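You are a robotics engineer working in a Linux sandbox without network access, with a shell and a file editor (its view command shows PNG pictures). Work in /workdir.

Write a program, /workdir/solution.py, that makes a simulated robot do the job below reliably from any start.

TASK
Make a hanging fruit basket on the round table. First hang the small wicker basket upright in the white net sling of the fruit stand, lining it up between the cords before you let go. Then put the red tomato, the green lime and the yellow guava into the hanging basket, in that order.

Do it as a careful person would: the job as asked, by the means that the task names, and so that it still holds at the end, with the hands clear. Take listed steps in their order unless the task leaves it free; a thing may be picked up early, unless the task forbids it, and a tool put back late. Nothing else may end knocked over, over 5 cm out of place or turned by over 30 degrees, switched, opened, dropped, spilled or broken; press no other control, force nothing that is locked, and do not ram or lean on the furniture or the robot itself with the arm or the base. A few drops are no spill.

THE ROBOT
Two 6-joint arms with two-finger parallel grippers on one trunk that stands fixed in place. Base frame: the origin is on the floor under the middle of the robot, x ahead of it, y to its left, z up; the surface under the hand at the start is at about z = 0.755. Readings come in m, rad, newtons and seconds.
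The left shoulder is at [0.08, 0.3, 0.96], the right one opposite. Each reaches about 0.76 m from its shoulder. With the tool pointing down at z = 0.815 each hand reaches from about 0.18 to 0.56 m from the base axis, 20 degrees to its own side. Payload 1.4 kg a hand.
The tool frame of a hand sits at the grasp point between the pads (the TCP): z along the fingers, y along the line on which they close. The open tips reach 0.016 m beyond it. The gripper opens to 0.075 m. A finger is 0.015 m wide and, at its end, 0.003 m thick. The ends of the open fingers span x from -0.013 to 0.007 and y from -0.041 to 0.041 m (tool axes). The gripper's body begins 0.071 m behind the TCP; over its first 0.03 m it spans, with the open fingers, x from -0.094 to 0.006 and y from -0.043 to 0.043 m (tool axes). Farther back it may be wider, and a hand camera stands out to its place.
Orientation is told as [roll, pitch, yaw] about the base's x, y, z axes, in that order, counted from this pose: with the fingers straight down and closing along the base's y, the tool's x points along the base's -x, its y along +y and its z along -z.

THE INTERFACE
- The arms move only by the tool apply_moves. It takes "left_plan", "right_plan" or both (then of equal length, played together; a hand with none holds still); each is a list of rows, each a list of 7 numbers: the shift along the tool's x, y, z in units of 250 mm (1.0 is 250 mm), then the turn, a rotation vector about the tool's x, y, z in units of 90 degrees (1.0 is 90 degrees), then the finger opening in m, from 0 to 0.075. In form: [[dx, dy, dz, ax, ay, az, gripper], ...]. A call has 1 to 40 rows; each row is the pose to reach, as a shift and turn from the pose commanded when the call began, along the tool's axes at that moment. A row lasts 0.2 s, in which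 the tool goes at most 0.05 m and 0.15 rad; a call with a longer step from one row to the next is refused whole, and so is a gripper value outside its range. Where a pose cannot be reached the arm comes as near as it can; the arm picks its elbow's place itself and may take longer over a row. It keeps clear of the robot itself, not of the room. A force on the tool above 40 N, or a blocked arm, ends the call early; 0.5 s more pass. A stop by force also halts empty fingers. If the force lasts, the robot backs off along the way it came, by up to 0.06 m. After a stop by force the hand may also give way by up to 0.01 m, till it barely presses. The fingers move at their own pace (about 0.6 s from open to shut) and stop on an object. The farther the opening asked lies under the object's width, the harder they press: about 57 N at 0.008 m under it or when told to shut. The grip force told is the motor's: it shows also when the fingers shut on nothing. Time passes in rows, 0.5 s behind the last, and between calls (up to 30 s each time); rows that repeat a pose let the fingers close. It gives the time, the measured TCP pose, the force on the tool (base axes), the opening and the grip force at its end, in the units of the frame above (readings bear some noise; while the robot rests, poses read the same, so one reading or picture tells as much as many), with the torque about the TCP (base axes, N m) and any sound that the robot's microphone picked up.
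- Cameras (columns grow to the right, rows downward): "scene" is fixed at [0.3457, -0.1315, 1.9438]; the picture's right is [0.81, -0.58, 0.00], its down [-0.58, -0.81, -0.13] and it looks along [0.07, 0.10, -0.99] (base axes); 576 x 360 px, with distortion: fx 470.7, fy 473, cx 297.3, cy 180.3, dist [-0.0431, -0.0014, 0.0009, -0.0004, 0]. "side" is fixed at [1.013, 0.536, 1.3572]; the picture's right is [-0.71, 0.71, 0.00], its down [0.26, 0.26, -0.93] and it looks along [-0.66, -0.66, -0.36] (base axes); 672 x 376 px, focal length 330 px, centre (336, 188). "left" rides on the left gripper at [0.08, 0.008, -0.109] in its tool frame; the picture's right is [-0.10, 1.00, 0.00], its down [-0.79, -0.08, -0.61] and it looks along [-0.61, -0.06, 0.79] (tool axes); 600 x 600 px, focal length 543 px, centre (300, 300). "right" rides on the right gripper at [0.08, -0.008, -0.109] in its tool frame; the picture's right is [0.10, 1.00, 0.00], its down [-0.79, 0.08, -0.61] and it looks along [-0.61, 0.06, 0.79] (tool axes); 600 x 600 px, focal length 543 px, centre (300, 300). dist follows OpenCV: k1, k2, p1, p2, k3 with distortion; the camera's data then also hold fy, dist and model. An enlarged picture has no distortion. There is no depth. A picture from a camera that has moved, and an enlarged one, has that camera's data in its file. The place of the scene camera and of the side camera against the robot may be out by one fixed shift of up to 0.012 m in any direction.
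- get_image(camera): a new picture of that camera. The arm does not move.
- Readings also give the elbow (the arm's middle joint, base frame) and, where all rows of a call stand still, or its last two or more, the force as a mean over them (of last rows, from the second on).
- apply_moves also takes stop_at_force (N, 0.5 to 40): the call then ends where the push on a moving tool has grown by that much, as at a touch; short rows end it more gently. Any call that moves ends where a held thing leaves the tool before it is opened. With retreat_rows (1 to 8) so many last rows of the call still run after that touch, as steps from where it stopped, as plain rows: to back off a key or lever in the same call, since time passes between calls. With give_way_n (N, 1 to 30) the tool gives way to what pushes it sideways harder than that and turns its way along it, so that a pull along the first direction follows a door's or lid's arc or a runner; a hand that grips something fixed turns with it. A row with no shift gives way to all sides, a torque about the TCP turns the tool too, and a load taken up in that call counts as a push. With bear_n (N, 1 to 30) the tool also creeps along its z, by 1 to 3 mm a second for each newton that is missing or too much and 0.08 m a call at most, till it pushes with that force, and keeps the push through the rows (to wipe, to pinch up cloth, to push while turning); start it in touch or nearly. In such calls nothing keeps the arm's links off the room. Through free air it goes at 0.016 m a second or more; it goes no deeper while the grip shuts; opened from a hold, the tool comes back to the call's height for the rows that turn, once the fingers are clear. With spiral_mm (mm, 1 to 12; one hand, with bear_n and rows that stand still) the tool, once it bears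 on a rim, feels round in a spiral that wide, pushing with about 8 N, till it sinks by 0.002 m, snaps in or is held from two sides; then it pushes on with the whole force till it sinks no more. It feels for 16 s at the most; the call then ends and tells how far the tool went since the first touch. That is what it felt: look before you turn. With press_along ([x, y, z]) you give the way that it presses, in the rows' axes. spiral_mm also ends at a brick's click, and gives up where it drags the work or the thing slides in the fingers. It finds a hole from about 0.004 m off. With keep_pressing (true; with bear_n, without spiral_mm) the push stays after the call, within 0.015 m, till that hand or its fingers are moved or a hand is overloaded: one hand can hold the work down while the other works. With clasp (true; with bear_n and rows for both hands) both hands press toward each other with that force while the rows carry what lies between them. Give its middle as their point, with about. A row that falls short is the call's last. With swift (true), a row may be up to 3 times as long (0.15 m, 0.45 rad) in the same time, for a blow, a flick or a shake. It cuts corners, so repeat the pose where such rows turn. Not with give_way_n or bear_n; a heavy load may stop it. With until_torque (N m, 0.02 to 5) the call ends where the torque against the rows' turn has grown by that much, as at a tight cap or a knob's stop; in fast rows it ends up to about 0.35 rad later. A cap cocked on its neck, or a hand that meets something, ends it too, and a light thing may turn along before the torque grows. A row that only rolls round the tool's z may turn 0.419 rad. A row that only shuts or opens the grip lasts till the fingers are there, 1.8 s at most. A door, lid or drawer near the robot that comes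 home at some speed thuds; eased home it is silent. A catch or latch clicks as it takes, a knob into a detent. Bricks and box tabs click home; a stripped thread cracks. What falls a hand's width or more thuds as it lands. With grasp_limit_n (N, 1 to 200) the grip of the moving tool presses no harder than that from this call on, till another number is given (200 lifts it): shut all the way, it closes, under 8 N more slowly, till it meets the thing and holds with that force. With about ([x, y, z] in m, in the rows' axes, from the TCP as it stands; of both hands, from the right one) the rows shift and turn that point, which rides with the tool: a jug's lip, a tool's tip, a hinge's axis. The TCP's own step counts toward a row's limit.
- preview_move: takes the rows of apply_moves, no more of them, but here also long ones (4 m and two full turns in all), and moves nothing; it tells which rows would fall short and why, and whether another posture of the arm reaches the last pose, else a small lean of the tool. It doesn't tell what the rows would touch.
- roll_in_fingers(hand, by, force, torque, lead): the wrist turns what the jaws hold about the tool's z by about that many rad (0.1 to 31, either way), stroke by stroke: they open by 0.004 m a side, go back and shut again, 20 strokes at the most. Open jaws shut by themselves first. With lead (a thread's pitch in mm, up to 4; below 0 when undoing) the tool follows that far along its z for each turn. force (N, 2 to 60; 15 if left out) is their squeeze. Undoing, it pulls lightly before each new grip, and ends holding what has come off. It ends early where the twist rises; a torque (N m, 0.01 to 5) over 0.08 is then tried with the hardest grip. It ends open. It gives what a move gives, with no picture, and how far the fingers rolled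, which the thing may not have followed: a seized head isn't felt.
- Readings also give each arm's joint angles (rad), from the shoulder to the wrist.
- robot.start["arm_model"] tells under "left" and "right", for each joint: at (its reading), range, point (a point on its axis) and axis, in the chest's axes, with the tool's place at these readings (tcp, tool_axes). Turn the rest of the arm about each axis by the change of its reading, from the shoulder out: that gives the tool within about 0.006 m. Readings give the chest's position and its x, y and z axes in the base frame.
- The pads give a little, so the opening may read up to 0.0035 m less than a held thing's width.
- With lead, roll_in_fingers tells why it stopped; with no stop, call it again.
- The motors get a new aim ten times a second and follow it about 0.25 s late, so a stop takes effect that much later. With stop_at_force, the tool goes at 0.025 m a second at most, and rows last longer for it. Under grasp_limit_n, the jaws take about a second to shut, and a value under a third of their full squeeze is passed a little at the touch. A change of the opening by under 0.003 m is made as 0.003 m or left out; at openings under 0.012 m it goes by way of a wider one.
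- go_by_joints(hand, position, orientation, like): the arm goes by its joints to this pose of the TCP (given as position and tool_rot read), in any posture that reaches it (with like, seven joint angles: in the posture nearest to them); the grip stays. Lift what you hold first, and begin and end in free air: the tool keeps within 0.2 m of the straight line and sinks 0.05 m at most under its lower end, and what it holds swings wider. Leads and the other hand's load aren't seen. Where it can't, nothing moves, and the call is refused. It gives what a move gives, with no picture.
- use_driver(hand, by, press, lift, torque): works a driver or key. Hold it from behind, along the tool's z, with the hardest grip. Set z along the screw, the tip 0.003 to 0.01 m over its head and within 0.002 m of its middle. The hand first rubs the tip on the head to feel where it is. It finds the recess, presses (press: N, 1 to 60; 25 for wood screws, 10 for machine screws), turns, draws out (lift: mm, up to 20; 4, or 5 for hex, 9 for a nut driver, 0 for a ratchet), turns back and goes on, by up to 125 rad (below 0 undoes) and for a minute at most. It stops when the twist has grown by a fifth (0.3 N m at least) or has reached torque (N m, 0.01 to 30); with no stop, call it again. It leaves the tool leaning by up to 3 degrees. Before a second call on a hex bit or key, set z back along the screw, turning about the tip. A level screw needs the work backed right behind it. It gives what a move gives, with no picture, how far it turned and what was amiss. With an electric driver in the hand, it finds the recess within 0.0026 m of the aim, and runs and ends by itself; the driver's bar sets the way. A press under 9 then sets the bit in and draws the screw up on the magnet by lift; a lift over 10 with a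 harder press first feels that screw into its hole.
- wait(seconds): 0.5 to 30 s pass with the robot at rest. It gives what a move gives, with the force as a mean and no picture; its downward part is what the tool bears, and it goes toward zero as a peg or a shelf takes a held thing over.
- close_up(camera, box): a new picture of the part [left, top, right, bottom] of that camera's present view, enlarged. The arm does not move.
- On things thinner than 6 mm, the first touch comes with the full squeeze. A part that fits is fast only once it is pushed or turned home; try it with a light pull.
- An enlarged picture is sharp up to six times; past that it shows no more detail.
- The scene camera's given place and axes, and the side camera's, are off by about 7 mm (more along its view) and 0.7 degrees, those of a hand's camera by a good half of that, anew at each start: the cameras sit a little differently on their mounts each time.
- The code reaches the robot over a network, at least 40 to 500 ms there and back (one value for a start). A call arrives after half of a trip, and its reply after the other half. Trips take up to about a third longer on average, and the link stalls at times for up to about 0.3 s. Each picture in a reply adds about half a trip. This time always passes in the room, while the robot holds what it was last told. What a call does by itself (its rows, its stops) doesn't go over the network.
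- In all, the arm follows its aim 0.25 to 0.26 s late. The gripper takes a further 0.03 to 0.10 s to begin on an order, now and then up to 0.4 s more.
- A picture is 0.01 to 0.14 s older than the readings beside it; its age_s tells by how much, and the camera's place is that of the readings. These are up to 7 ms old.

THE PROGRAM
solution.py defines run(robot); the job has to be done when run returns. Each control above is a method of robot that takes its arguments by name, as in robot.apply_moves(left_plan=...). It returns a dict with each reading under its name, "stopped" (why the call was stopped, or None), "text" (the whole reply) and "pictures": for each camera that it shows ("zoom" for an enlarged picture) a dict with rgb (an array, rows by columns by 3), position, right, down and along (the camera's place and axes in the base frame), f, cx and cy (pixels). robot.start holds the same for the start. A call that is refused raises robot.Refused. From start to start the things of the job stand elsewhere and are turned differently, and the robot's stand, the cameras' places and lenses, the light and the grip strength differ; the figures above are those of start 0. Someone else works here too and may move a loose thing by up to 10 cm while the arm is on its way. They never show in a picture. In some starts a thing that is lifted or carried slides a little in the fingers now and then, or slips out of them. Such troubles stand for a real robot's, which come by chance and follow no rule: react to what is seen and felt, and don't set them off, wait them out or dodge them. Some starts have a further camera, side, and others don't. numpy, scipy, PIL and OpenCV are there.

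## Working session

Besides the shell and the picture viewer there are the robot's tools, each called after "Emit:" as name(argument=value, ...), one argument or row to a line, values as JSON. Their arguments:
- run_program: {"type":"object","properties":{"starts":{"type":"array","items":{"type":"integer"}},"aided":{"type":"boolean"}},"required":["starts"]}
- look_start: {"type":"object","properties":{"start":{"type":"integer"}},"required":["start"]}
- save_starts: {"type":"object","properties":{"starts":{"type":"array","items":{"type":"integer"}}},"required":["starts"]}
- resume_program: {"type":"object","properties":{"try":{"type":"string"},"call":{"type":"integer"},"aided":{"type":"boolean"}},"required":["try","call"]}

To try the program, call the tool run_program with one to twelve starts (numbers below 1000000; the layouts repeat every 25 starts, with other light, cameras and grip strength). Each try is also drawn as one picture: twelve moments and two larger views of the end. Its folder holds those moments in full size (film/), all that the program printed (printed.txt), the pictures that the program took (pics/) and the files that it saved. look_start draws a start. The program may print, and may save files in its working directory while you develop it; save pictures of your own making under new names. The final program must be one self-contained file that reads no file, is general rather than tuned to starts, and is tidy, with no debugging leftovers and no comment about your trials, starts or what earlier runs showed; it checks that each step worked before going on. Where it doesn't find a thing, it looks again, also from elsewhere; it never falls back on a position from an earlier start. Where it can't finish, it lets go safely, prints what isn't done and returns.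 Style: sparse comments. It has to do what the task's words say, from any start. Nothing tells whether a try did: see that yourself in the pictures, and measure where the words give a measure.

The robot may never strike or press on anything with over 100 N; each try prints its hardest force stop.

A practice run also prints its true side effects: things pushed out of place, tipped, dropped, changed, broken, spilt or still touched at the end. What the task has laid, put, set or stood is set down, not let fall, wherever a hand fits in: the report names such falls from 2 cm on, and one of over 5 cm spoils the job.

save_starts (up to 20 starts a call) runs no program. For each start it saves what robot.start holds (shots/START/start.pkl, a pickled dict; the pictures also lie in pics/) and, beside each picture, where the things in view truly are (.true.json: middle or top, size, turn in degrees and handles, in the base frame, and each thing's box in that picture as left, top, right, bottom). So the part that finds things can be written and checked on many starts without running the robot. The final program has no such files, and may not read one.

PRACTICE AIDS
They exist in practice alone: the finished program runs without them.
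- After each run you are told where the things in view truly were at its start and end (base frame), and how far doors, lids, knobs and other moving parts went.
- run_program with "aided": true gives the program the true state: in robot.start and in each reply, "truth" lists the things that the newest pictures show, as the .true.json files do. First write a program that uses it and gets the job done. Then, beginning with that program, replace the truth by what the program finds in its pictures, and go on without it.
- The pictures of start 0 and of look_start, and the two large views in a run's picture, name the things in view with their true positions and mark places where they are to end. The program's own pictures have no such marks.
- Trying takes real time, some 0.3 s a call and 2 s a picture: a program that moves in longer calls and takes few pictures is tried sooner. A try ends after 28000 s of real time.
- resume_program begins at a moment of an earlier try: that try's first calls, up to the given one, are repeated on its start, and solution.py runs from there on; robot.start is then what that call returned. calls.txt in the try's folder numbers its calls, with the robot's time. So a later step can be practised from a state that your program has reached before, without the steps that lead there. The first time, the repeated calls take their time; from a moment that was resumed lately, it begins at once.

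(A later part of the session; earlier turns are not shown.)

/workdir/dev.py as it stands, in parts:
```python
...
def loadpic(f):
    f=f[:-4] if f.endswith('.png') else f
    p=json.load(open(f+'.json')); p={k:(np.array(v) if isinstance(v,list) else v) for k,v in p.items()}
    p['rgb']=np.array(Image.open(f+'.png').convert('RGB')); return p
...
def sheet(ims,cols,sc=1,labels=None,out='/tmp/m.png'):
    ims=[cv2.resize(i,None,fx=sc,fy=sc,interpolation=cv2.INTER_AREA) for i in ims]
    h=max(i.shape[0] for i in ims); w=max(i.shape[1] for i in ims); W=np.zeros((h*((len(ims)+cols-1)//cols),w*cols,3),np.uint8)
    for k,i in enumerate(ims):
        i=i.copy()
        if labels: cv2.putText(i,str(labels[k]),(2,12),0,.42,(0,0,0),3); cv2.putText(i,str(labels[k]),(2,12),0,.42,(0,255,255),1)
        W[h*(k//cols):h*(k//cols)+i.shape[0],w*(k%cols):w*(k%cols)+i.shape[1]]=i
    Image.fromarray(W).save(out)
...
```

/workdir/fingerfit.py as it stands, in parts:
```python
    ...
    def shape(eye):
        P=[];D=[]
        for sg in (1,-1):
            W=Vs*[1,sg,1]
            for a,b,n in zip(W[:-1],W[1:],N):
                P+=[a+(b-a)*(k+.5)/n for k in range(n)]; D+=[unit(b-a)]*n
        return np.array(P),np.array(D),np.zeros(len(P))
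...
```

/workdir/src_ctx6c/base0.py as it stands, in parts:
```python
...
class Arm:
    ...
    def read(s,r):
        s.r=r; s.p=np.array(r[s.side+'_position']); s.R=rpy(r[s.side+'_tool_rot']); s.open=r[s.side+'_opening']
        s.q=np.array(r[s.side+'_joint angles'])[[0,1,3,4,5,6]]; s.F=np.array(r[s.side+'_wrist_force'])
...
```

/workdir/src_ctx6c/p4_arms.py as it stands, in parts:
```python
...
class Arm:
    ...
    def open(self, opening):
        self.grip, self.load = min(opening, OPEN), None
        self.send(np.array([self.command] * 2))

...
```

Emit:
run_program(
  starts=[5300,7126,9352,1178,2604,3830,4456,6082,8208,10634,12060,13286],
)

```text
start 5300: the program ran to its end; ended at 193 s after 135 calls; force stops 0; side effects: none; picture: runs/034_start5300/film.png
truly, at the start (base frame, m): bread basket middle [0.53, 0.17, 0.789], turned -48.0 degrees; macrame banana stand middle [0.543, -0.119, 0.939], turned 135.0 degrees; plum tomato middle [0.334, -0.116, 0.778], turned 18.0 degrees; lime middle [0.412, 0.096, 0.777], turned 79.0 degrees; guava middle [0.245, -0.028, 0.777], turned -75.0 degrees; straw mat middle [0.61, -0.128, 0.757], turned 135.0 degrees; shopping note middle [0.731, 0.066, 0.755], its own corners [[0.796, 0.075, 0.755], [0.696, 0.121, 0.755], [0.666, 0.058, 0.755], [0.766, 0.011, 0.756]], 100% lying open
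truly, at the end (base frame, m): bread basket middle [0.505, -0.081, 1.019], turned -45.0 degrees; macrame banana stand middle [0.543, -0.119, 0.939], turned 135.0 degrees; plum tomato middle [0.535, -0.075, 1.013], turned 10.0 degrees; lime middle [0.514, -0.122, 1.011], turned 23.0 degrees; guava middle [0.476, -0.08, 1.016], turned -140.0 degrees; straw mat middle [0.61, -0.128, 0.757], turned 135.0 degrees
truly, parts that move: fan pull chain slides from 0 (shut) to 18 (open) mm: -0 at the start, -0 to -0 on the way, -0 at the end
The basket hangs in the sling with the fruit in it.

start 7126: the program ran to its end; ended at 199 s after 131 calls; force stops 0; side effects: none; picture: runs/034_start7126/film.png
truly, at the start (base frame, m): bread basket middle [0.54, 0.249, 0.789], turned -64.0 degrees; macrame banana stand middle [0.578, -0.083, 0.939], turned 135.0 degrees; plum tomato middle [0.304, -0.095, 0.778], turned 58.0 degrees; lime middle [0.395, 0.022, 0.777], turned 34.0 degrees; guava middle [0.322, 0.062, 0.777], turned -129.0 degrees; straw mat middle [0.646, -0.093, 0.757], turned 135.0 degrees; shopping note middle [0.766, 0.102, 0.755], its own corners [[0.831, 0.11, 0.755], [0.731, 0.157, 0.755], [0.702, 0.093, 0.755], [0.801, 0.047, 0.756]], 100% lying open
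truly, at the end (base frame, m): bread basket middle [0.541, -0.048, 1.02], turned -58.0 degrees; macrame banana stand middle [0.578, -0.083, 0.939], turned 135.0 degrees; plum tomato middle [0.574, -0.034, 1.016], turned -5.0 degrees; lime middle [0.504, -0.031, 1.016], turned 125.0 degrees; guava middle [0.526, -0.072, 1.018], turned -156.0 degrees
truly, parts that move: fan pull chain slides from 0 (shut) to 18 (open) mm: -0 at the start, -0 to -0 on the way, -0 at the end
The basket hangs in the sling with the fruit in it.

start 9352: the program ran to its end; ended at 228 s after 147 calls; force stops 0; side effects: none; picture: runs/034_start9352/film.png
truly, at the start (base frame, m): bread basket middle [0.556, 0.224, 0.789], turned -129.0 degrees; macrame banana stand middle [0.578, -0.083, 0.939], turned 135.0 degrees; plum tomato middle [0.288, 0.018, 0.778], turned 102.0 degrees; lime middle [0.463, 0.105, 0.777], turned -89.0 degrees; guava middle [0.38, 0.069, 0.777], turned 65.0 degrees; straw mat middle [0.646, -0.093, 0.757], turned 135.0 degrees; shopping note middle [0.766, 0.102, 0.755], its own corners [[0.831, 0.11, 0.755], [0.731, 0.157, 0.755], [0.702, 0.093, 0.755], [0.801, 0.047, 0.756]], 100% lying open
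truly, at the end (base frame, m): bread basket middle [0.542, -0.048, 1.021], turned -122.0 degrees; macrame banana stand middle [0.578, -0.084, 0.939], turned 135.0 degrees; plum tomato middle [0.572, -0.037, 1.018], turned -2.0 degrees; lime middle [0.503, -0.033, 1.014], turned -111.0 degrees; guava middle [0.528, -0.079, 1.018], turned 10.0 degrees
truly, parts that move: fan pull chain slides from 0 (shut) to 18 (open) mm: -0 at the start, -0 to -0 on the way, -0 at the end
Setback: the fingers missed the basket.
The basket hangs in the sling with the fruit in it.

start 1178: the program ran to its end; ended at 189 s after 145 calls; force stops 0; side effects: none; picture: runs/034_start1178/film.png
truly, at the start (base frame, m): bread basket middle [0.53, 0.243, 0.789], turned -36.0 degrees; macrame banana stand middle [0.578, -0.083, 0.939], turned 135.0 degrees; plum tomato middle [0.327, -0.093, 0.778], turned 25.0 degrees; lime middle [0.443, 0.08, 0.777], turned -140.0 degrees; guava middle [0.3, 0.033, 0.777], turned 113.0 degrees; straw mat middle [0.646, -0.093, 0.757], turned 135.0 degrees; shopping note middle [0.766, 0.102, 0.755], its own corners [[0.831, 0.11, 0.755], [0.731, 0.157, 0.755], [0.702, 0.093, 0.755], [0.801, 0.047, 0.756]], 100% lying open
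truly, at the end (base frame, m): bread basket middle [0.543, -0.047, 1.02], turned -30.0 degrees; macrame banana stand middle [0.578, -0.083, 0.939], turned 135.0 degrees; plum tomato middle [0.541, -0.013, 1.016], turned 53.0 degrees; lime middle [0.547, -0.084, 1.014], turned 112.0 degrees; guava middle [0.58, -0.05, 1.017], turned -4.0 degrees
truly, parts that move: fan pull chain slides from 0 (shut) to 18 (open) mm: -0 at the start, -0 to -0 on the way, -0 at the end
The basket hangs in the sling with the fruit in it.

start 2604: the program ran to its end; ended at 200 s after 141 calls; force stops 0; side effects: none; picture: runs/034_start2604/film.png
truly, at the start (base frame, m): bread basket middle [0.566, 0.127, 0.789], turned 135.0 degrees; macrame banana stand middle [0.578, -0.154, 0.939], turned 135.0 degrees; plum tomato middle [0.38, -0.179, 0.778], turned 116.0 degrees; lime middle [0.455, 0.018, 0.777], turned -172.0 degrees; guava middle [0.291, -0.061, 0.777], turned 68.0 degrees; straw mat middle [0.646, -0.164, 0.757], turned 135.0 degrees
truly, at the end (base frame, m): bread basket middle [0.541, -0.117, 1.021], turned 169.0 degrees; macrame banana stand middle [0.578, -0.154, 0.939], turned 135.0 degrees; plum tomato middle [0.575, -0.114, 1.016], turned 140.0 degrees; lime middle [0.51, -0.093, 1.016], turned 142.0 degrees; guava middle [0.527, -0.147, 1.016], turned 35.0 degrees; straw mat middle [0.646, -0.164, 0.757], turned 135.0 degrees
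truly, parts that move: fan pull chain slides from 0 (shut) to 18 (open) mm: -0 at the start, -0 to -0 on the way, -0 at the end
The basket hangs in the sling with the fruit in it.

start 3830: the program ran to its end; ended at 208 s after 148 calls; force stops 0; side effects: none; picture: runs/034_start3830/film.png
truly, at the start (base frame, m): bread basket middle [0.457, 0.209, 0.789], turned 133.0 degrees; macrame banana stand middle [0.543, -0.119, 0.939], turned 135.0 degrees; plum tomato middle [0.268, -0.066, 0.778], turned -56.0 degrees; lime middle [0.372, 0.079, 0.777], turned -30.0 degrees; guava middle [0.421, 0.032, 0.777], turned 40.0 degrees; straw mat middle [0.61, -0.128, 0.757], turned 135.0 degrees; shopping note middle [0.731, 0.066, 0.755], its own corners [[0.796, 0.075, 0.755], [0.696, 0.121, 0.755], [0.666, 0.058, 0.755], [0.766, 0.011, 0.756]], 100% lying open
truly, at the end (base frame, m): bread basket middle [0.506, -0.082, 1.02], turned 138.0 degrees; macrame banana stand middle [0.543, -0.119, 0.939], turned 135.0 degrees; plum tomato middle [0.523, -0.052, 1.018], turned -106.0 degrees; lime middle [0.539, -0.102, 1.012], turned -46.0 degrees; guava middle [0.494, -0.106, 1.015], turned 62.0 degrees; straw mat middle [0.61, -0.128, 0.757], turned 135.0 degrees
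truly, parts that move: fan pull chain slides from 0 (shut) to 18 (open) mm: -0 at the start, -0 to -0 on the way, -0 at the end
Setback: the fingers missed the basket.
The basket hangs in the sling with the fruit in it.

start 4456: the program ran to its end; ended at 198 s after 132 calls; force stops 0; side effects: none; picture: runs/034_start4456/film.png
truly, at the start (base frame, m): bread basket middle [0.528, 0.25, 0.789], turned 139.0 degrees; macrame banana stand middle [0.543, -0.048, 0.939], turned 135.0 degrees; plum tomato middle [0.268, 0.046, 0.778], turned -40.0 degrees; lime middle [0.344, 0.095, 0.777], turned -163.0 degrees; guava middle [0.442, 0.129, 0.777], turned -148.0 degrees; straw mat middle [0.61, -0.058, 0.757], turned 135.0 degrees; shopping note middle [0.731, 0.137, 0.755], its own corners [[0.796, 0.145, 0.755], [0.696, 0.192, 0.755], [0.666, 0.128, 0.755], [0.766, 0.082, 0.756]], 100% lying open
truly, at the end (base frame, m): bread basket middle [0.507, -0.013, 1.02], turned 140.0 degrees; macrame banana stand middle [0.543, -0.048, 0.939], turned 135.0 degrees; plum tomato middle [0.526, 0.02, 1.016], turned 83.0 degrees; lime middle [0.477, 0.016, 1.015], turned -136.0 degrees; guava middle [0.528, -0.033, 1.016], turned -144.0 degrees
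truly, parts that move: fan pull chain slides from 0 (shut) to 18 (open) mm: -0 at the start, -0 to -0 on the way, -0 at the end
The basket hangs in the sling with the fruit in it.

start 6082: the program ran to its end; ended at 201 s after 135 calls; force stops 0; side effects: none; picture: runs/034_start6082/film.png
truly, at the start (base frame, m): bread basket middle [0.454, 0.236, 0.789], turned 52.0 degrees; macrame banana stand middle [0.507, -0.083, 0.939], turned 135.0 degrees; plum tomato middle [0.255, -0.019, 0.778], turned 88.0 degrees; lime middle [0.338, 0.143, 0.777], turned 83.0 degrees; guava middle [0.363, 0.06, 0.777], turned -119.0 degrees; straw mat middle [0.575, -0.093, 0.757], turned 135.0 degrees; shopping note middle [0.696, 0.102, 0.755], its own corners [[0.76, 0.11, 0.755], [0.661, 0.157, 0.755], [0.631, 0.093, 0.755], [0.731, 0.047, 0.756]], 100% lying open
truly, at the end (base frame, m): bread basket middle [0.47, -0.046, 1.02], turned 45.0 degrees; macrame banana stand middle [0.507, -0.083, 0.939], turned 135.0 degrees; plum tomato middle [0.505, -0.05, 1.013], turned 48.0 degrees; lime middle [0.483, -0.009, 1.014], turned 75.0 degrees; guava middle [0.457, -0.047, 1.016], turned -137.0 degrees; straw mat middle [0.575, -0.093, 0.757], turned 135.0 degrees
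truly, parts that move: fan pull chain slides from 0 (shut) to 18 (open) mm: -0 at the start, -0 to -0 on the way, -0 at the end
The basket hangs in the sling with the fruit in it.

start 8208: the program ran to its end; ended at 200 s after 136 calls; force stops 0; side effects: none; picture: runs/034_start8208/film.png
truly, at the start (base frame, m): bread basket middle [0.545, 0.161, 0.789], turned -41.0 degrees; macrame banana stand middle [0.543, -0.119, 0.939], turned 135.0 degrees; plum tomato middle [0.231, -0.065, 0.778], turned -86.0 degrees; lime middle [0.421, 0.079, 0.777], turned 7.0 degrees; guava middle [0.355, 0.018, 0.777], turned -100.0 degrees; straw mat middle [0.61, -0.128, 0.757], turned 135.0 degrees; shopping note middle [0.731, 0.066, 0.755], its own corners [[0.796, 0.075, 0.755], [0.696, 0.121, 0.755], [0.666, 0.058, 0.755], [0.766, 0.011, 0.756]], 100% lying open
truly, at the end (base frame, m): bread basket middle [0.507, -0.082, 1.02], turned -51.0 degrees; macrame banana stand middle [0.543, -0.119, 0.939], turned 135.0 degrees; plum tomato middle [0.539, -0.072, 1.02], turned -135.0 degrees; lime middle [0.5, -0.042, 1.018], turned -22.0 degrees; guava middle [0.484, -0.11, 1.014], turned -122.0 degrees; straw mat middle [0.61, -0.128, 0.757], turned 135.0 degrees
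truly, parts that move: fan pull chain slides from 0 (shut) to 18 (open) mm: -0 at the start, -0 to -0 on the way, -0 at the end
The basket hangs in the sling with the fruit in it.

start 10634: the program ran to its end; ended at 177 s after 133 calls; force stops 0; side effects: none; picture: runs/034_start10634/film.png
truly, at the start (base frame, m): bread basket middle [0.538, 0.25, 0.789], turned 140.0 degrees; macrame banana stand middle [0.578, -0.083, 0.939], turned 135.0 degrees; plum tomato middle [0.293, -0.031, 0.778], turned -133.0 degrees; lime middle [0.411, 0.156, 0.777], turned -100.0 degrees; guava middle [0.368, 0.084, 0.777], turned 8.0 degrees; straw mat middle [0.646, -0.093, 0.757], turned 135.0 degrees; shopping note middle [0.766, 0.102, 0.755], its own corners [[0.831, 0.11, 0.755], [0.731, 0.157, 0.755], [0.702, 0.093, 0.755], [0.801, 0.047, 0.756]], 100% lying open
truly, at the end (base frame, m): bread basket middle [0.541, -0.047, 1.02], turned 142.0 degrees; macrame banana stand middle [0.578, -0.083, 0.939], turned 135.0 degrees; plum tomato middle [0.573, -0.036, 1.013], turned -120.0 degrees; lime middle [0.549, -0.088, 1.016], turned 174.0 degrees; guava middle [0.52, -0.049, 1.017], turned -5.0 degrees
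truly, parts that move: fan pull chain slides from 0 (shut) to 18 (open) mm: -0 at the start, -0 to -0 on the way, -0 at the end
The basket hangs in the sling with the fruit in it.

start 12060: the program ran to its end; ended at 235 s after 134 calls; force stops 0; side effects: none; picture: runs/034_start12060/film.png
truly, at the start (base frame, m): bread basket middle [0.528, 0.259, 0.789], turned 123.0 degrees; macrame banana stand middle [0.543, -0.048, 0.939], turned 135.0 degrees; plum tomato middle [0.226, -0.006, 0.778], turned -65.0 degrees; lime middle [0.407, 0.143, 0.777], turned -58.0 degrees; guava middle [0.301, 0.107, 0.777], turned 132.0 degrees; straw mat middle [0.61, -0.058, 0.757], turned 135.0 degrees; shopping note middle [0.731, 0.137, 0.755], its own corners [[0.796, 0.145, 0.755], [0.696, 0.192, 0.755], [0.666, 0.128, 0.755], [0.766, 0.082, 0.756]], 100% lying open
truly, at the end (base frame, m): bread basket middle [0.507, -0.012, 1.021], turned 115.0 degrees; macrame banana stand middle [0.543, -0.048, 0.939], turned 135.0 degrees; plum tomato middle [0.515, 0.021, 1.016], turned -160.0 degrees; lime middle [0.548, -0.011, 1.017], turned -128.0 degrees; guava middle [0.511, -0.038, 1.017], turned 36.0 degrees
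truly, parts that move: fan pull chain slides from 0 (shut) to 18 (open) mm: -0 at the start, -0 to -0 on the way, -0 at the end
The basket hangs in the sling with the fruit in it.

start 13286: the program ran to its end; ended at 242 s after 138 calls; force stops 0; side effects: none; picture: runs/034_start13286/film.png
truly, at the start (base frame, m): bread basket middle [0.624, 0.167, 0.789], turned 44.0 degrees; macrame banana stand middle [0.614, -0.119, 0.939], turned 135.0 degrees; plum tomato middle [0.373, -0.081, 0.778], turned -36.0 degrees; lime middle [0.474, 0.046, 0.777], turned -141.0 degrees; guava middle [0.352, 0.013, 0.777], turned 142.0 degrees; straw mat middle [0.681, -0.128, 0.757], turned 135.0 degrees
truly, at the end (base frame, m): bread basket middle [0.578, -0.083, 1.021], turned 71.0 degrees; macrame banana stand middle [0.614, -0.118, 0.939], turned 135.0 degrees; plum tomato middle [0.61, -0.068, 1.017], turned 69.0 degrees; lime middle [0.58, -0.119, 1.017], turned 171.0 degrees; guava middle [0.542, -0.08, 1.018], turned 102.0 degrees
truly, parts that move: fan pull chain slides from 0 (shut) to 18 (open) mm: -0 at the start, -0 to -0 on the way, -0 at the end
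The basket hangs in the sling with the fruit in it.
```

```bash
cd /workdir; cat > /tmp/ends.py <<'E'
exec(open('dev.py').read())
ims=[];lab=[]
for run in sorted(glob.glob('runs/'+sys.argv[1]+'*')):
    fs=sorted(glob.glob(run+'/pics/*zoom*.png')); pics=[loadpic(f) for f in fs[-4:]]
    side=[p for p in pics if p['position'][2]<1.7][-1]
    for p in (pics[-1],side):
        h,w=p['rgb'].shape[:2]; ims.append(cv2.resize(p['rgb'][:,(w-h)//2:(w+h)//2],(160,160),interpolation=cv2.INTER_AREA)); lab.append(run.split('start')[1])
sheet(ims,8,1,lab)
E
python /tmp/ends.py 034
```

```text
(no output)
```

View /tmp/m.png

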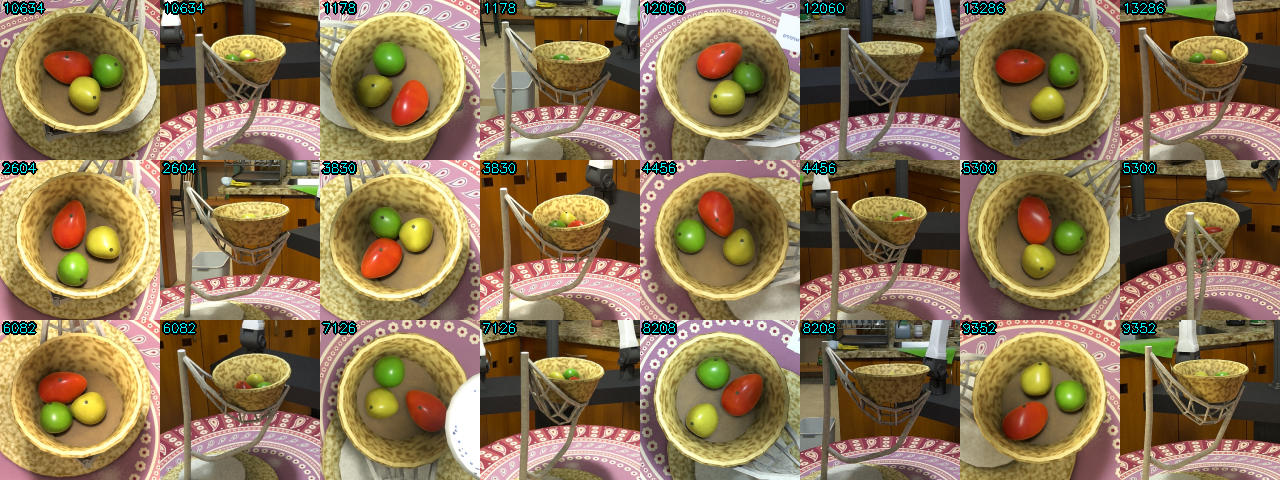

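```bash
cd /workdir && cmp solution.py solution_final_v1.py && echo same; wc -l solution.py; grep -n "open(\|pickle\|truth\|imwrite\|\.save(" solution.py | head; ls; cat /tmp/ends.py
```

```text
same
1487 solution.py
726:    def open(self, opening):
1159:            arm.open(opening)
1172:        arm.open(0.04 if name == "basket" else arm.opening + PLAY)
1456:                    arm.open(OPEN)
build.sh
dev.py
fingerfit.py
fit2.py
fit3.py
fit4.py
fit5.py
fitmodel.py
fruitset.py
mktest.sh
mont.py
pics
runs
shots
solution.py
solution_final_v1.py
src
src_ctx2
src_ctx3
src_ctx5a
src_ctx6a
src_ctx6b
src_ctx6c
start0
tbl.py
exec(open('dev.py').read())
ims=[];lab=[]
for run in sorted(glob.glob('runs/'+sys.argv[1]+'*')):
    fs=sorted(glob.glob(run+'/pics/*zoom*.png')); pics=[loadpic(f) for f in fs[-4:]]
    side=[p for p in pics if p['position'][2]<1.7][-1]
    for p in (pics[-1],side):
        h,w=p['rgb'].shape[:2]; ims.append(cv2.resize(p['rgb'][:,(w-h)//2:(w+h)//2],(160,160),interpolation=cv2.INTER_AREA)); lab.append(run.split('start')[1])
sheet(ims,8,1,lab)
```

Emit:
run_program(
  starts=[14012,15013,16014,17015,18016,19017,20018,21019,22020,23021,24022,25023],
  aided=false,
)

```text
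start 14012: the program ran to its end; ended at 193 s after 132 calls; force stops 0; side effects: none; picture: runs/035_start14012/film.png
truly, at the start (base frame, m): bread basket middle [0.506, 0.181, 0.789], turned -43.0 degrees; macrame banana stand middle [0.543, -0.119, 0.939], turned 135.0 degrees; plum tomato middle [0.303, -0.138, 0.778], turned 96.0 degrees; lime middle [0.355, 0.089, 0.777], turned -136.0 degrees; guava middle [0.44, 0.062, 0.777], turned 129.0 degrees; straw mat middle [0.61, -0.128, 0.757], turned 135.0 degrees; shopping note middle [0.731, 0.066, 0.755], its own corners [[0.796, 0.075, 0.755], [0.696, 0.121, 0.755], [0.666, 0.058, 0.755], [0.766, 0.011, 0.756]], 100% lying open
truly, at the end (base frame, m): bread basket middle [0.506, -0.083, 1.02], turned -39.0 degrees; macrame banana stand middle [0.543, -0.119, 0.939], turned 135.0 degrees; plum tomato middle [0.536, -0.074, 1.017], turned 12.0 degrees; lime middle [0.503, -0.114, 1.017], turned -123.0 degrees; guava middle [0.484, -0.057, 1.016], turned 119.0 degrees; straw mat middle [0.61, -0.128, 0.757], turned 135.0 degrees
truly, parts that move: fan pull chain slides from 0 (shut) to 18 (open) mm: -0 at the start, -0 to -0 on the way, -0 at the end
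The basket hangs in the sling with the fruit in it.

start 15013: the program ran to its end; ended at 201 s after 135 calls; force stops 0; side effects: none; picture: runs/035_start15013/film.png
truly, at the start (base frame, m): bread basket middle [0.566, 0.198, 0.789], turned 135.0 degrees; macrame banana stand middle [0.578, -0.083, 0.939], turned 135.0 degrees; plum tomato middle [0.373, 0.036, 0.778], turned -40.0 degrees; lime middle [0.442, 0.09, 0.777], turned 38.0 degrees; guava middle [0.255, -0.008, 0.777], turned 38.0 degrees; straw mat middle [0.646, -0.093, 0.757], turned 135.0 degrees; shopping note middle [0.766, 0.102, 0.755], its own corners [[0.831, 0.11, 0.755], [0.731, 0.157, 0.755], [0.702, 0.093, 0.755], [0.801, 0.047, 0.756]], 100% lying open
truly, at the end (base frame, m): bread basket middle [0.541, -0.046, 1.02], turned 136.0 degrees; macrame banana stand middle [0.578, -0.083, 0.939], turned 135.0 degrees; plum tomato middle [0.571, -0.026, 1.014], turned -26.0 degrees; lime middle [0.542, -0.077, 1.012], turned -47.0 degrees; guava middle [0.516, -0.029, 1.018], turned 6.0 degrees
truly, parts that move: fan pull chain slides from 0 (shut) to 18 (open) mm: -0 at the start, -0 to -0 on the way, -0 at the end
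The basket hangs in the sling with the fruit in it.

start 16014: the program ran to its end; ended at 192 s after 140 calls; force stops 0; side effects: none; picture: runs/035_start16014/film.png
truly, at the start (base frame, m): bread basket middle [0.563, 0.219, 0.789], turned 145.0 degrees; macrame banana stand middle [0.578, -0.083, 0.939], turned 135.0 degrees; plum tomato middle [0.34, -0.043, 0.778], turned -155.0 degrees; lime middle [0.378, 0.112, 0.777], turned -40.0 degrees; guava middle [0.429, 0.046, 0.777], turned -91.0 degrees; straw mat middle [0.646, -0.093, 0.757], turned 135.0 degrees; shopping note middle [0.766, 0.102, 0.755], its own corners [[0.831, 0.11, 0.755], [0.731, 0.157, 0.755], [0.702, 0.093, 0.755], [0.801, 0.047, 0.756]], 100% lying open
truly, at the end (base frame, m): bread basket middle [0.541, -0.047, 1.021], turned 144.0 degrees; macrame banana stand middle [0.578, -0.083, 0.939], turned 135.0 degrees; plum tomato middle [0.565, -0.025, 1.02], turned -107.0 degrees; lime middle [0.52, -0.08, 1.016], turned 38.0 degrees; guava middle [0.504, -0.036, 1.017], turned -62.0 degrees
truly, parts that move: fan pull chain slides from 0 (shut) to 18 (open) mm: -0 at the start, -0 to -0 on the way, -0 at the end
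The basket hangs in the sling with the fruit in it.

start 17015: the program ran to its end; ended at 232 s after 137 calls; force stops 0; side effects: none; picture: runs/035_start17015/film.png
truly, at the start (base frame, m): bread basket middle [0.558, 0.234, 0.789], turned 154.0 degrees; macrame banana stand middle [0.578, -0.083, 0.939], turned 135.0 degrees; plum tomato middle [0.358, -0.133, 0.778], turned -97.0 degrees; lime middle [0.45, 0.117, 0.777], turned 124.0 degrees; guava middle [0.294, 0.018, 0.777], turned 47.0 degrees; straw mat middle [0.646, -0.093, 0.757], turned 135.0 degrees; shopping note middle [0.766, 0.102, 0.755], its own corners [[0.831, 0.11, 0.755], [0.731, 0.157, 0.755], [0.702, 0.093, 0.755], [0.801, 0.047, 0.756]], 100% lying open
truly, at the end (base frame, m): bread basket middle [0.54, -0.045, 1.019], turned 156.0 degrees; macrame banana stand middle [0.578, -0.083, 0.939], turned 135.0 degrees; plum tomato middle [0.569, -0.028, 1.014], turned -110.0 degrees; lime middle [0.548, -0.083, 1.009], turned 139.0 degrees; guava middle [0.514, -0.036, 1.017], turned -1.0 degrees
truly, parts that move: fan pull chain slides from 0 (shut) to 18 (open) mm: -0 at the start, -0 to -0 on the way, -0 at the end
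The basket hangs in the sling with the fruit in it.

start 18016: the program ran to its end; ended at 245 s after 141 calls; force stops 0; side effects: none; picture: runs/035_start18016/film.png
truly, at the start (base frame, m): bread basket middle [0.566, 0.198, 0.789], turned 135.0 degrees; macrame banana stand middle [0.578, -0.083, 0.939], turned 135.0 degrees; plum tomato middle [0.359, -0.064, 0.778], turned -157.0 degrees; lime middle [0.456, 0.094, 0.777], turned 128.0 degrees; guava middle [0.349, 0.102, 0.777], turned -8.0 degrees; straw mat middle [0.646, -0.093, 0.757], turned 135.0 degrees; shopping note middle [0.766, 0.102, 0.755], its own corners [[0.831, 0.11, 0.755], [0.731, 0.157, 0.755], [0.702, 0.093, 0.755], [0.801, 0.047, 0.756]], 100% lying open
truly, at the end (base frame, m): bread basket middle [0.541, -0.046, 1.019], turned 134.0 degrees; macrame banana stand middle [0.578, -0.083, 0.939], turned 135.0 degrees; plum tomato middle [0.542, -0.018, 1.016], turned -100.0 degrees; lime middle [0.581, -0.048, 1.011], turned 105.0 degrees; guava middle [0.549, -0.08, 1.011], turned -14.0 degrees
truly, parts that move: fan pull chain slides from 0 (shut) to 18 (open) mm: -0 at the start, -0 to -0 on the way, -0 at the end
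The basket hangs in the sling with the fruit in it.

start 19017: the program ran to its end; ended at 188 s after 146 calls; force stops 0; side effects: none; picture: runs/035_start19017/film.png
truly, at the start (base frame, m): bread basket middle [0.544, 0.292, 0.789], turned -136.0 degrees; macrame banana stand middle [0.578, -0.013, 0.939], turned 135.0 degrees; plum tomato middle [0.339, -0.046, 0.778], turned -99.0 degrees; lime middle [0.467, 0.183, 0.777], turned -132.0 degrees; guava middle [0.338, 0.148, 0.777], turned -115.0 degrees; straw mat middle [0.646, -0.022, 0.757], turned 135.0 degrees; shopping note middle [0.766, 0.172, 0.755], its own corners [[0.831, 0.181, 0.755], [0.731, 0.227, 0.755], [0.702, 0.164, 0.755], [0.801, 0.117, 0.756]], 100% lying open
truly, at the end (base frame, m): bread basket middle [0.54, 0.024, 1.02], turned -150.0 degrees; macrame banana stand middle [0.578, -0.013, 0.939], turned 135.0 degrees; plum tomato middle [0.573, 0.039, 1.016], turned -118.0 degrees; lime middle [0.544, -0.019, 1.014], turned -176.0 degrees; guava middle [0.523, 0.023, 1.018], turned -140.0 degrees
truly, parts that move: fan pull chain slides from 0 (shut) to 18 (open) mm: -0 at the start, -0 to -0 on the way, -0 at the end
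The basket hangs in the sling with the fruit in it.

start 20018: the program ran to its end; ended at 230 s after 146 calls; force stops 0; side effects: none; picture: runs/035_start20018/film.png
truly, at the start (base frame, m): bread basket middle [0.566, 0.198, 0.789], turned 135.0 degrees; macrame banana stand middle [0.578, -0.083, 0.939], turned 135.0 degrees; plum tomato middle [0.276, 0.014, 0.778], turned -82.0 degrees; lime middle [0.37, 0.095, 0.777], turned 112.0 degrees; guava middle [0.409, 0.027, 0.777], turned 133.0 degrees; straw mat middle [0.646, -0.093, 0.757], turned 135.0 degrees; shopping note middle [0.766, 0.102, 0.755], its own corners [[0.831, 0.11, 0.755], [0.731, 0.157, 0.755], [0.702, 0.093, 0.755], [0.801, 0.047, 0.756]], 100% lying open
truly, at the end (base frame, m): bread basket middle [0.541, -0.046, 1.021], turned 147.0 degrees; macrame banana stand middle [0.578, -0.083, 0.939], turned 135.0 degrees; plum tomato middle [0.566, -0.027, 1.016], turned -83.0 degrees; lime middle [0.558, -0.087, 1.016], turned 12.0 degrees; guava middle [0.523, -0.056, 1.017], turned 166.0 degrees
truly, parts that move: fan pull chain slides from 0 (shut) to 18 (open) mm: -0 at the start, -0 to -0 on the way, -0 at the end
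The basket hangs in the sling with the fruit in it.

start 21019: the program ran to its end; ended at 192 s after 139 calls; force stops 0; side effects: none; picture: runs/035_start21019/film.png
truly, at the start (base frame, m): bread basket middle [0.553, 0.297, 0.789], turned 126.0 degrees; macrame banana stand middle [0.578, -0.013, 0.939], turned 135.0 degrees; plum tomato middle [0.326, 0.005, 0.778], turned 171.0 degrees; lime middle [0.45, 0.175, 0.777], turned 80.0 degrees; guava middle [0.382, 0.13, 0.777], turned -123.0 degrees; straw mat middle [0.646, -0.022, 0.757], turned 135.0 degrees
truly, at the end (base frame, m): bread basket middle [0.541, 0.025, 1.02], turned 112.0 degrees; macrame banana stand middle [0.578, -0.013, 0.939], turned 135.0 degrees; plum tomato middle [0.569, 0.007, 1.013], turned -178.0 degrees; lime middle [0.567, 0.055, 1.013], turned 62.0 degrees; guava middle [0.513, 0.021, 1.017], turned -146.0 degrees
truly, parts that move: fan pull chain slides from 0 (shut) to 18 (open) mm: -0 at the start, -0 to -0 on the way, -0 at the end
The basket hangs in the sling with the fruit in it.

start 22020: the program ran to its end; ended at 200 s after 137 calls; force stops 0; side effects: none; picture: runs/035_start22020/film.png
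truly, at the start (base frame, m): bread basket middle [0.555, 0.155, 0.789], turned 46.0 degrees; macrame banana stand middle [0.578, -0.154, 0.939], turned 135.0 degrees; plum tomato middle [0.312, -0.117, 0.778], turned 117.0 degrees; lime middle [0.474, 0.044, 0.777], turned 49.0 degrees; guava middle [0.336, 0.008, 0.777], turned -158.0 degrees; straw mat middle [0.646, -0.164, 0.757], turned 135.0 degrees
truly, at the end (base frame, m): bread basket middle [0.54, -0.116, 1.019], turned 66.0 degrees; macrame banana stand middle [0.578, -0.154, 0.939], turned 135.0 degrees; plum tomato middle [0.573, -0.111, 1.013], turned 155.0 degrees; lime middle [0.518, -0.111, 1.017], turned -11.0 degrees; guava middle [0.541, -0.156, 1.013], turned 160.0 degrees
truly, parts that move: fan pull chain slides from 0 (shut) to 18 (open) mm: -0 at the start, -0 to -0 on the way, -0 at the end
The basket hangs in the sling with the fruit in it.

start 23021: the program ran to its end; ended at 205 s after 135 calls; force stops 0; side effects: none; picture: runs/035_start23021/film.png
truly, at the start (base frame, m): bread basket middle [0.581, 0.202, 0.789], turned 45.0 degrees; macrame banana stand middle [0.578, -0.083, 0.939], turned 135.0 degrees; plum tomato middle [0.351, -0.076, 0.778], turned 69.0 degrees; lime middle [0.486, 0.088, 0.777], turned 55.0 degrees; guava middle [0.373, 0.042, 0.777], turned -124.0 degrees; straw mat middle [0.646, -0.093, 0.757], turned 135.0 degrees; shopping note middle [0.766, 0.102, 0.755], its own corners [[0.831, 0.11, 0.755], [0.731, 0.157, 0.755], [0.702, 0.093, 0.755], [0.801, 0.047, 0.756]], 100% lying open
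truly, at the end (base frame, m): bread basket middle [0.542, -0.047, 1.02], turned 51.0 degrees; macrame banana stand middle [0.578, -0.083, 0.939], turned 135.0 degrees; plum tomato middle [0.571, -0.033, 1.013], turned 71.0 degrees; lime middle [0.534, -0.073, 1.014], turned 98.0 degrees; guava middle [0.532, -0.008, 1.016], turned -134.0 degrees
truly, parts that move: fan pull chain slides from 0 (shut) to 18 (open) mm: -0 at the start, -0 to -0 on the way, -0 at the end
The basket hangs in the sling with the fruit in it.

start 24022: the program ran to its end; ended at 194 s after 134 calls; force stops 0; side effects: none; picture: runs/035_start24022/film.png
truly, at the start (base frame, m): bread basket middle [0.6, 0.258, 0.789], turned 114.0 degrees; macrame banana stand middle [0.614, -0.048, 0.939], turned 135.0 degrees; plum tomato middle [0.384, -0.067, 0.778], turned -102.0 degrees; lime middle [0.427, 0.116, 0.777], turned 112.0 degrees; guava middle [0.339, 0.055, 0.777], turned -35.0 degrees; straw mat middle [0.681, -0.058, 0.757], turned 135.0 degrees
truly, at the end (base frame, m): bread basket middle [0.575, -0.01, 1.019], turned 113.0 degrees; macrame banana stand middle [0.613, -0.048, 0.939], turned 135.0 degrees; plum tomato middle [0.61, -0.001, 1.016], turned -113.0 degrees; lime middle [0.571, -0.046, 1.01], turned 131.0 degrees; guava middle [0.56, -0.002, 1.016], turned 11.0 degrees
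truly, parts that move: fan pull chain slides from 0 (shut) to 18 (open) mm: -0 at the start, -0 to -0 on the way, -0 at the end
The basket hangs in the sling with the fruit in it.

start 25023: the program ran to its end; ended at 193 s after 143 calls; force stops 0; side effects: none; picture: runs/035_start25023/film.png
truly, at the start (base frame, m): bread basket middle [0.509, 0.236, 0.789], turned -52.0 degrees; macrame banana stand middle [0.578, -0.083, 0.939], turned 135.0 degrees; plum tomato middle [0.262, -0.047, 0.778], turned 143.0 degrees; lime middle [0.395, 0.136, 0.777], turned -50.0 degrees; guava middle [0.408, 0.047, 0.777], turned -29.0 degrees; straw mat middle [0.646, -0.093, 0.757], turned 135.0 degrees; shopping note middle [0.766, 0.102, 0.755], its own corners [[0.831, 0.11, 0.755], [0.731, 0.157, 0.755], [0.702, 0.093, 0.755], [0.801, 0.047, 0.756]], 100% lying open
truly, at the end (base frame, m): bread basket middle [0.54, -0.045, 1.019], turned -51.0 degrees; macrame banana stand middle [0.578, -0.083, 0.939], turned 135.0 degrees; plum tomato middle [0.561, -0.025, 1.015], turned 106.0 degrees; lime middle [0.514, -0.032, 1.015], turned -84.0 degrees; guava middle [0.537, -0.072, 1.012], turned 1.0 degrees
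truly, parts that move: fan pull chain slides from 0 (shut) to 18 (open) mm: -0 at the start, -0 to -0 on the way, -0 at the end
The basket hangs in the sling with the fruit in it.
```

```bash
cd /workdir && for d in runs/035_*; do echo "== $d"; cat $d/printed.txt; done; python /tmp/ends.py 035; echo; for d in runs/034_*; do echo "== $d"; cat $d/printed.txt; done
```

```text
== runs/035_start14012
The basket hangs in the sling with the fruit in it.
== runs/035_start15013
The basket hangs in the sling with the fruit in it.
== runs/035_start16014
The basket hangs in the sling with the fruit in it.
== runs/035_start17015
The basket hangs in the sling with the fruit in it.
== runs/035_start18016
The basket hangs in the sling with the fruit in it.
== runs/035_start19017
The basket hangs in the sling with the fruit in it.
== runs/035_start20018
The basket hangs in the sling with the fruit in it.
== runs/035_start21019
The basket hangs in the sling with the fruit in it.
== runs/035_start22020
The basket hangs in the sling with the fruit in it.
== runs/035_start23021
The basket hangs in the sling with the fruit in it.
== runs/035_start24022
The basket hangs in the sling with the fruit in it.
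== runs/035_start25023
The basket hangs in the sling with the fruit in it.

== runs/034_start10634
The basket hangs in the sling with the fruit in it.
== runs/034_start1178
The basket hangs in the sling with the fruit in it.
== runs/034_start12060
The basket hangs in the sling with the fruit in it.
== runs/034_start13286
The basket hangs in the sling with the fruit in it.
== runs/034_start2604
The basket hangs in the sling with the fruit in it.
== runs/034_start3830
Setback: the fingers missed the basket.
The basket hangs in the sling with the fruit in it.
== runs/034_start4456
The basket hangs in the sling with the fruit in it.
== runs/034_start5300
The basket hangs in the sling with the fruit in it.
== runs/034_start6082
The basket hangs in the sling with the fruit in it.
== runs/034_start7126
The basket hangs in the sling with the fruit in it.
== runs/034_start8208
The basket hangs in the sling with the fruit in it.
== runs/034_start9352
Setback: the fingers missed the basket.
The basket hangs in the sling with the fruit in it.
```

View /tmp/m.png

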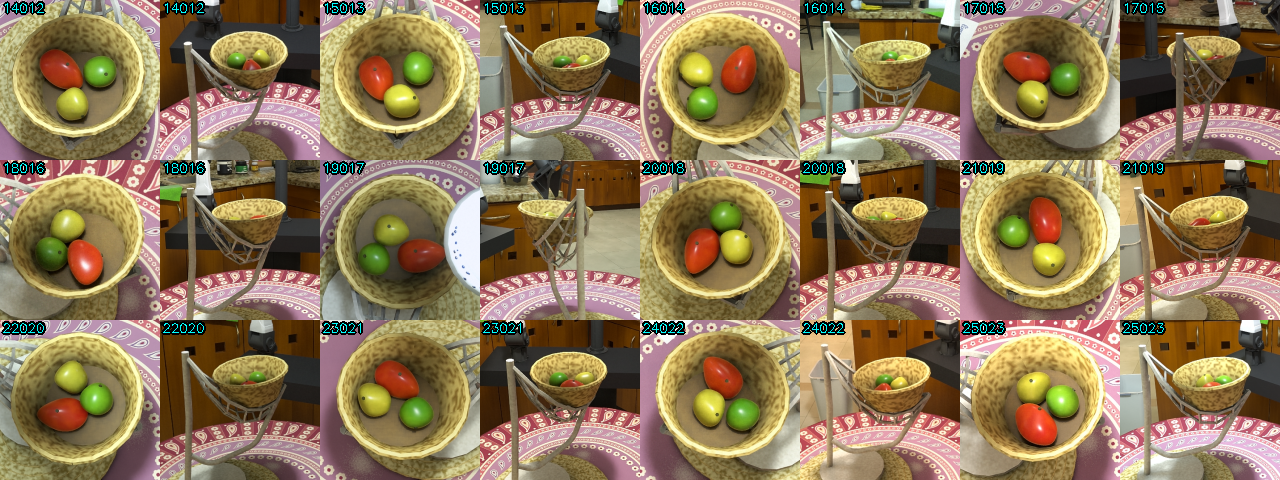

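```bash
cd /workdir && cmp solution.py solution_final_v1.py && python -m py_compile solution.py && echo ok; grep -n "^import\|^from" solution.py; grep -n "#" solution.py; grep -n "print(" solution.py; grep -n -i "trial\|debug\|earlier run\|start [0-9]" solution.py
```

```text
ok
2:import contextlib
3:import itertools
5:import cv2
6:import numpy as np
7:from scipy.optimize import least_squares
8:from scipy.spatial import cKDTree
9:from scipy.spatial.transform import Rotation
25:# ---------------------------------------------------------------- poses (4 x 4, or stacks of them)
104:# ---------------------------------------------------------------- shapes of the things
153:# Length and width.
155:# The egg that fits each fruit's outline: three diameters, and how it narrows toward one end.
203:# ---------------------------------------------------------------- pictures
278:# ---------------------------------------------------------------- fitting an outline to pictures
383:# ---------------------------------------------------------------- finding things
385:# Lowest and highest hue in degrees, lowest saturation and lowest brightness: in the light, and in a hand's shade.
542:# ---------------------------------------------------------------- the arms
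549:# Errors of the six joint readings and of the arm's place in the room: at first, and anew between two looks.
631:        self.load = None  # the held thing's name and its pose in the hand
632:        self.way_out = None  # the last pose in free air, while the hand is close to something
771:# ---------------------------------------------------------------- keeping clear
848:            if arm.load:  # it stays over the table
898:# ---------------------------------------------------------------- keeping track of the things
901:TABLE_TOP = np.array([0.45, 0.0, 0.78]), 0.33  # middle and radius of the part that is searched
913:        self.bare = []  # places where a hand has looked for a fruit in vain
1096:# ---------------------------------------------------------------- the job
1155:        if arm.opening > HELD_WIDTH[name][1]:  # the tips may rest on something
1176:    # ------------------------------------------------------------ the basket
1268:    # ------------------------------------------------------------ the fruit
1376:    # ------------------------------------------------------------ the course of the work
1474:            print(f"Setback: {trouble}.")
1487:    print(f"Not done: {', '.join(missing)}." if missing else "The basket hangs in the sling with the fruit in it.")
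870:            trial = [nudged(via, (common + 0.6 * random.standard_normal(6)) * size * [1, 1, 1, 2, 2, 2], via[:3, 3])
872:            verdict = judge(trial)
874:                vias, (cost, safe, wide) = trial, verdict
```

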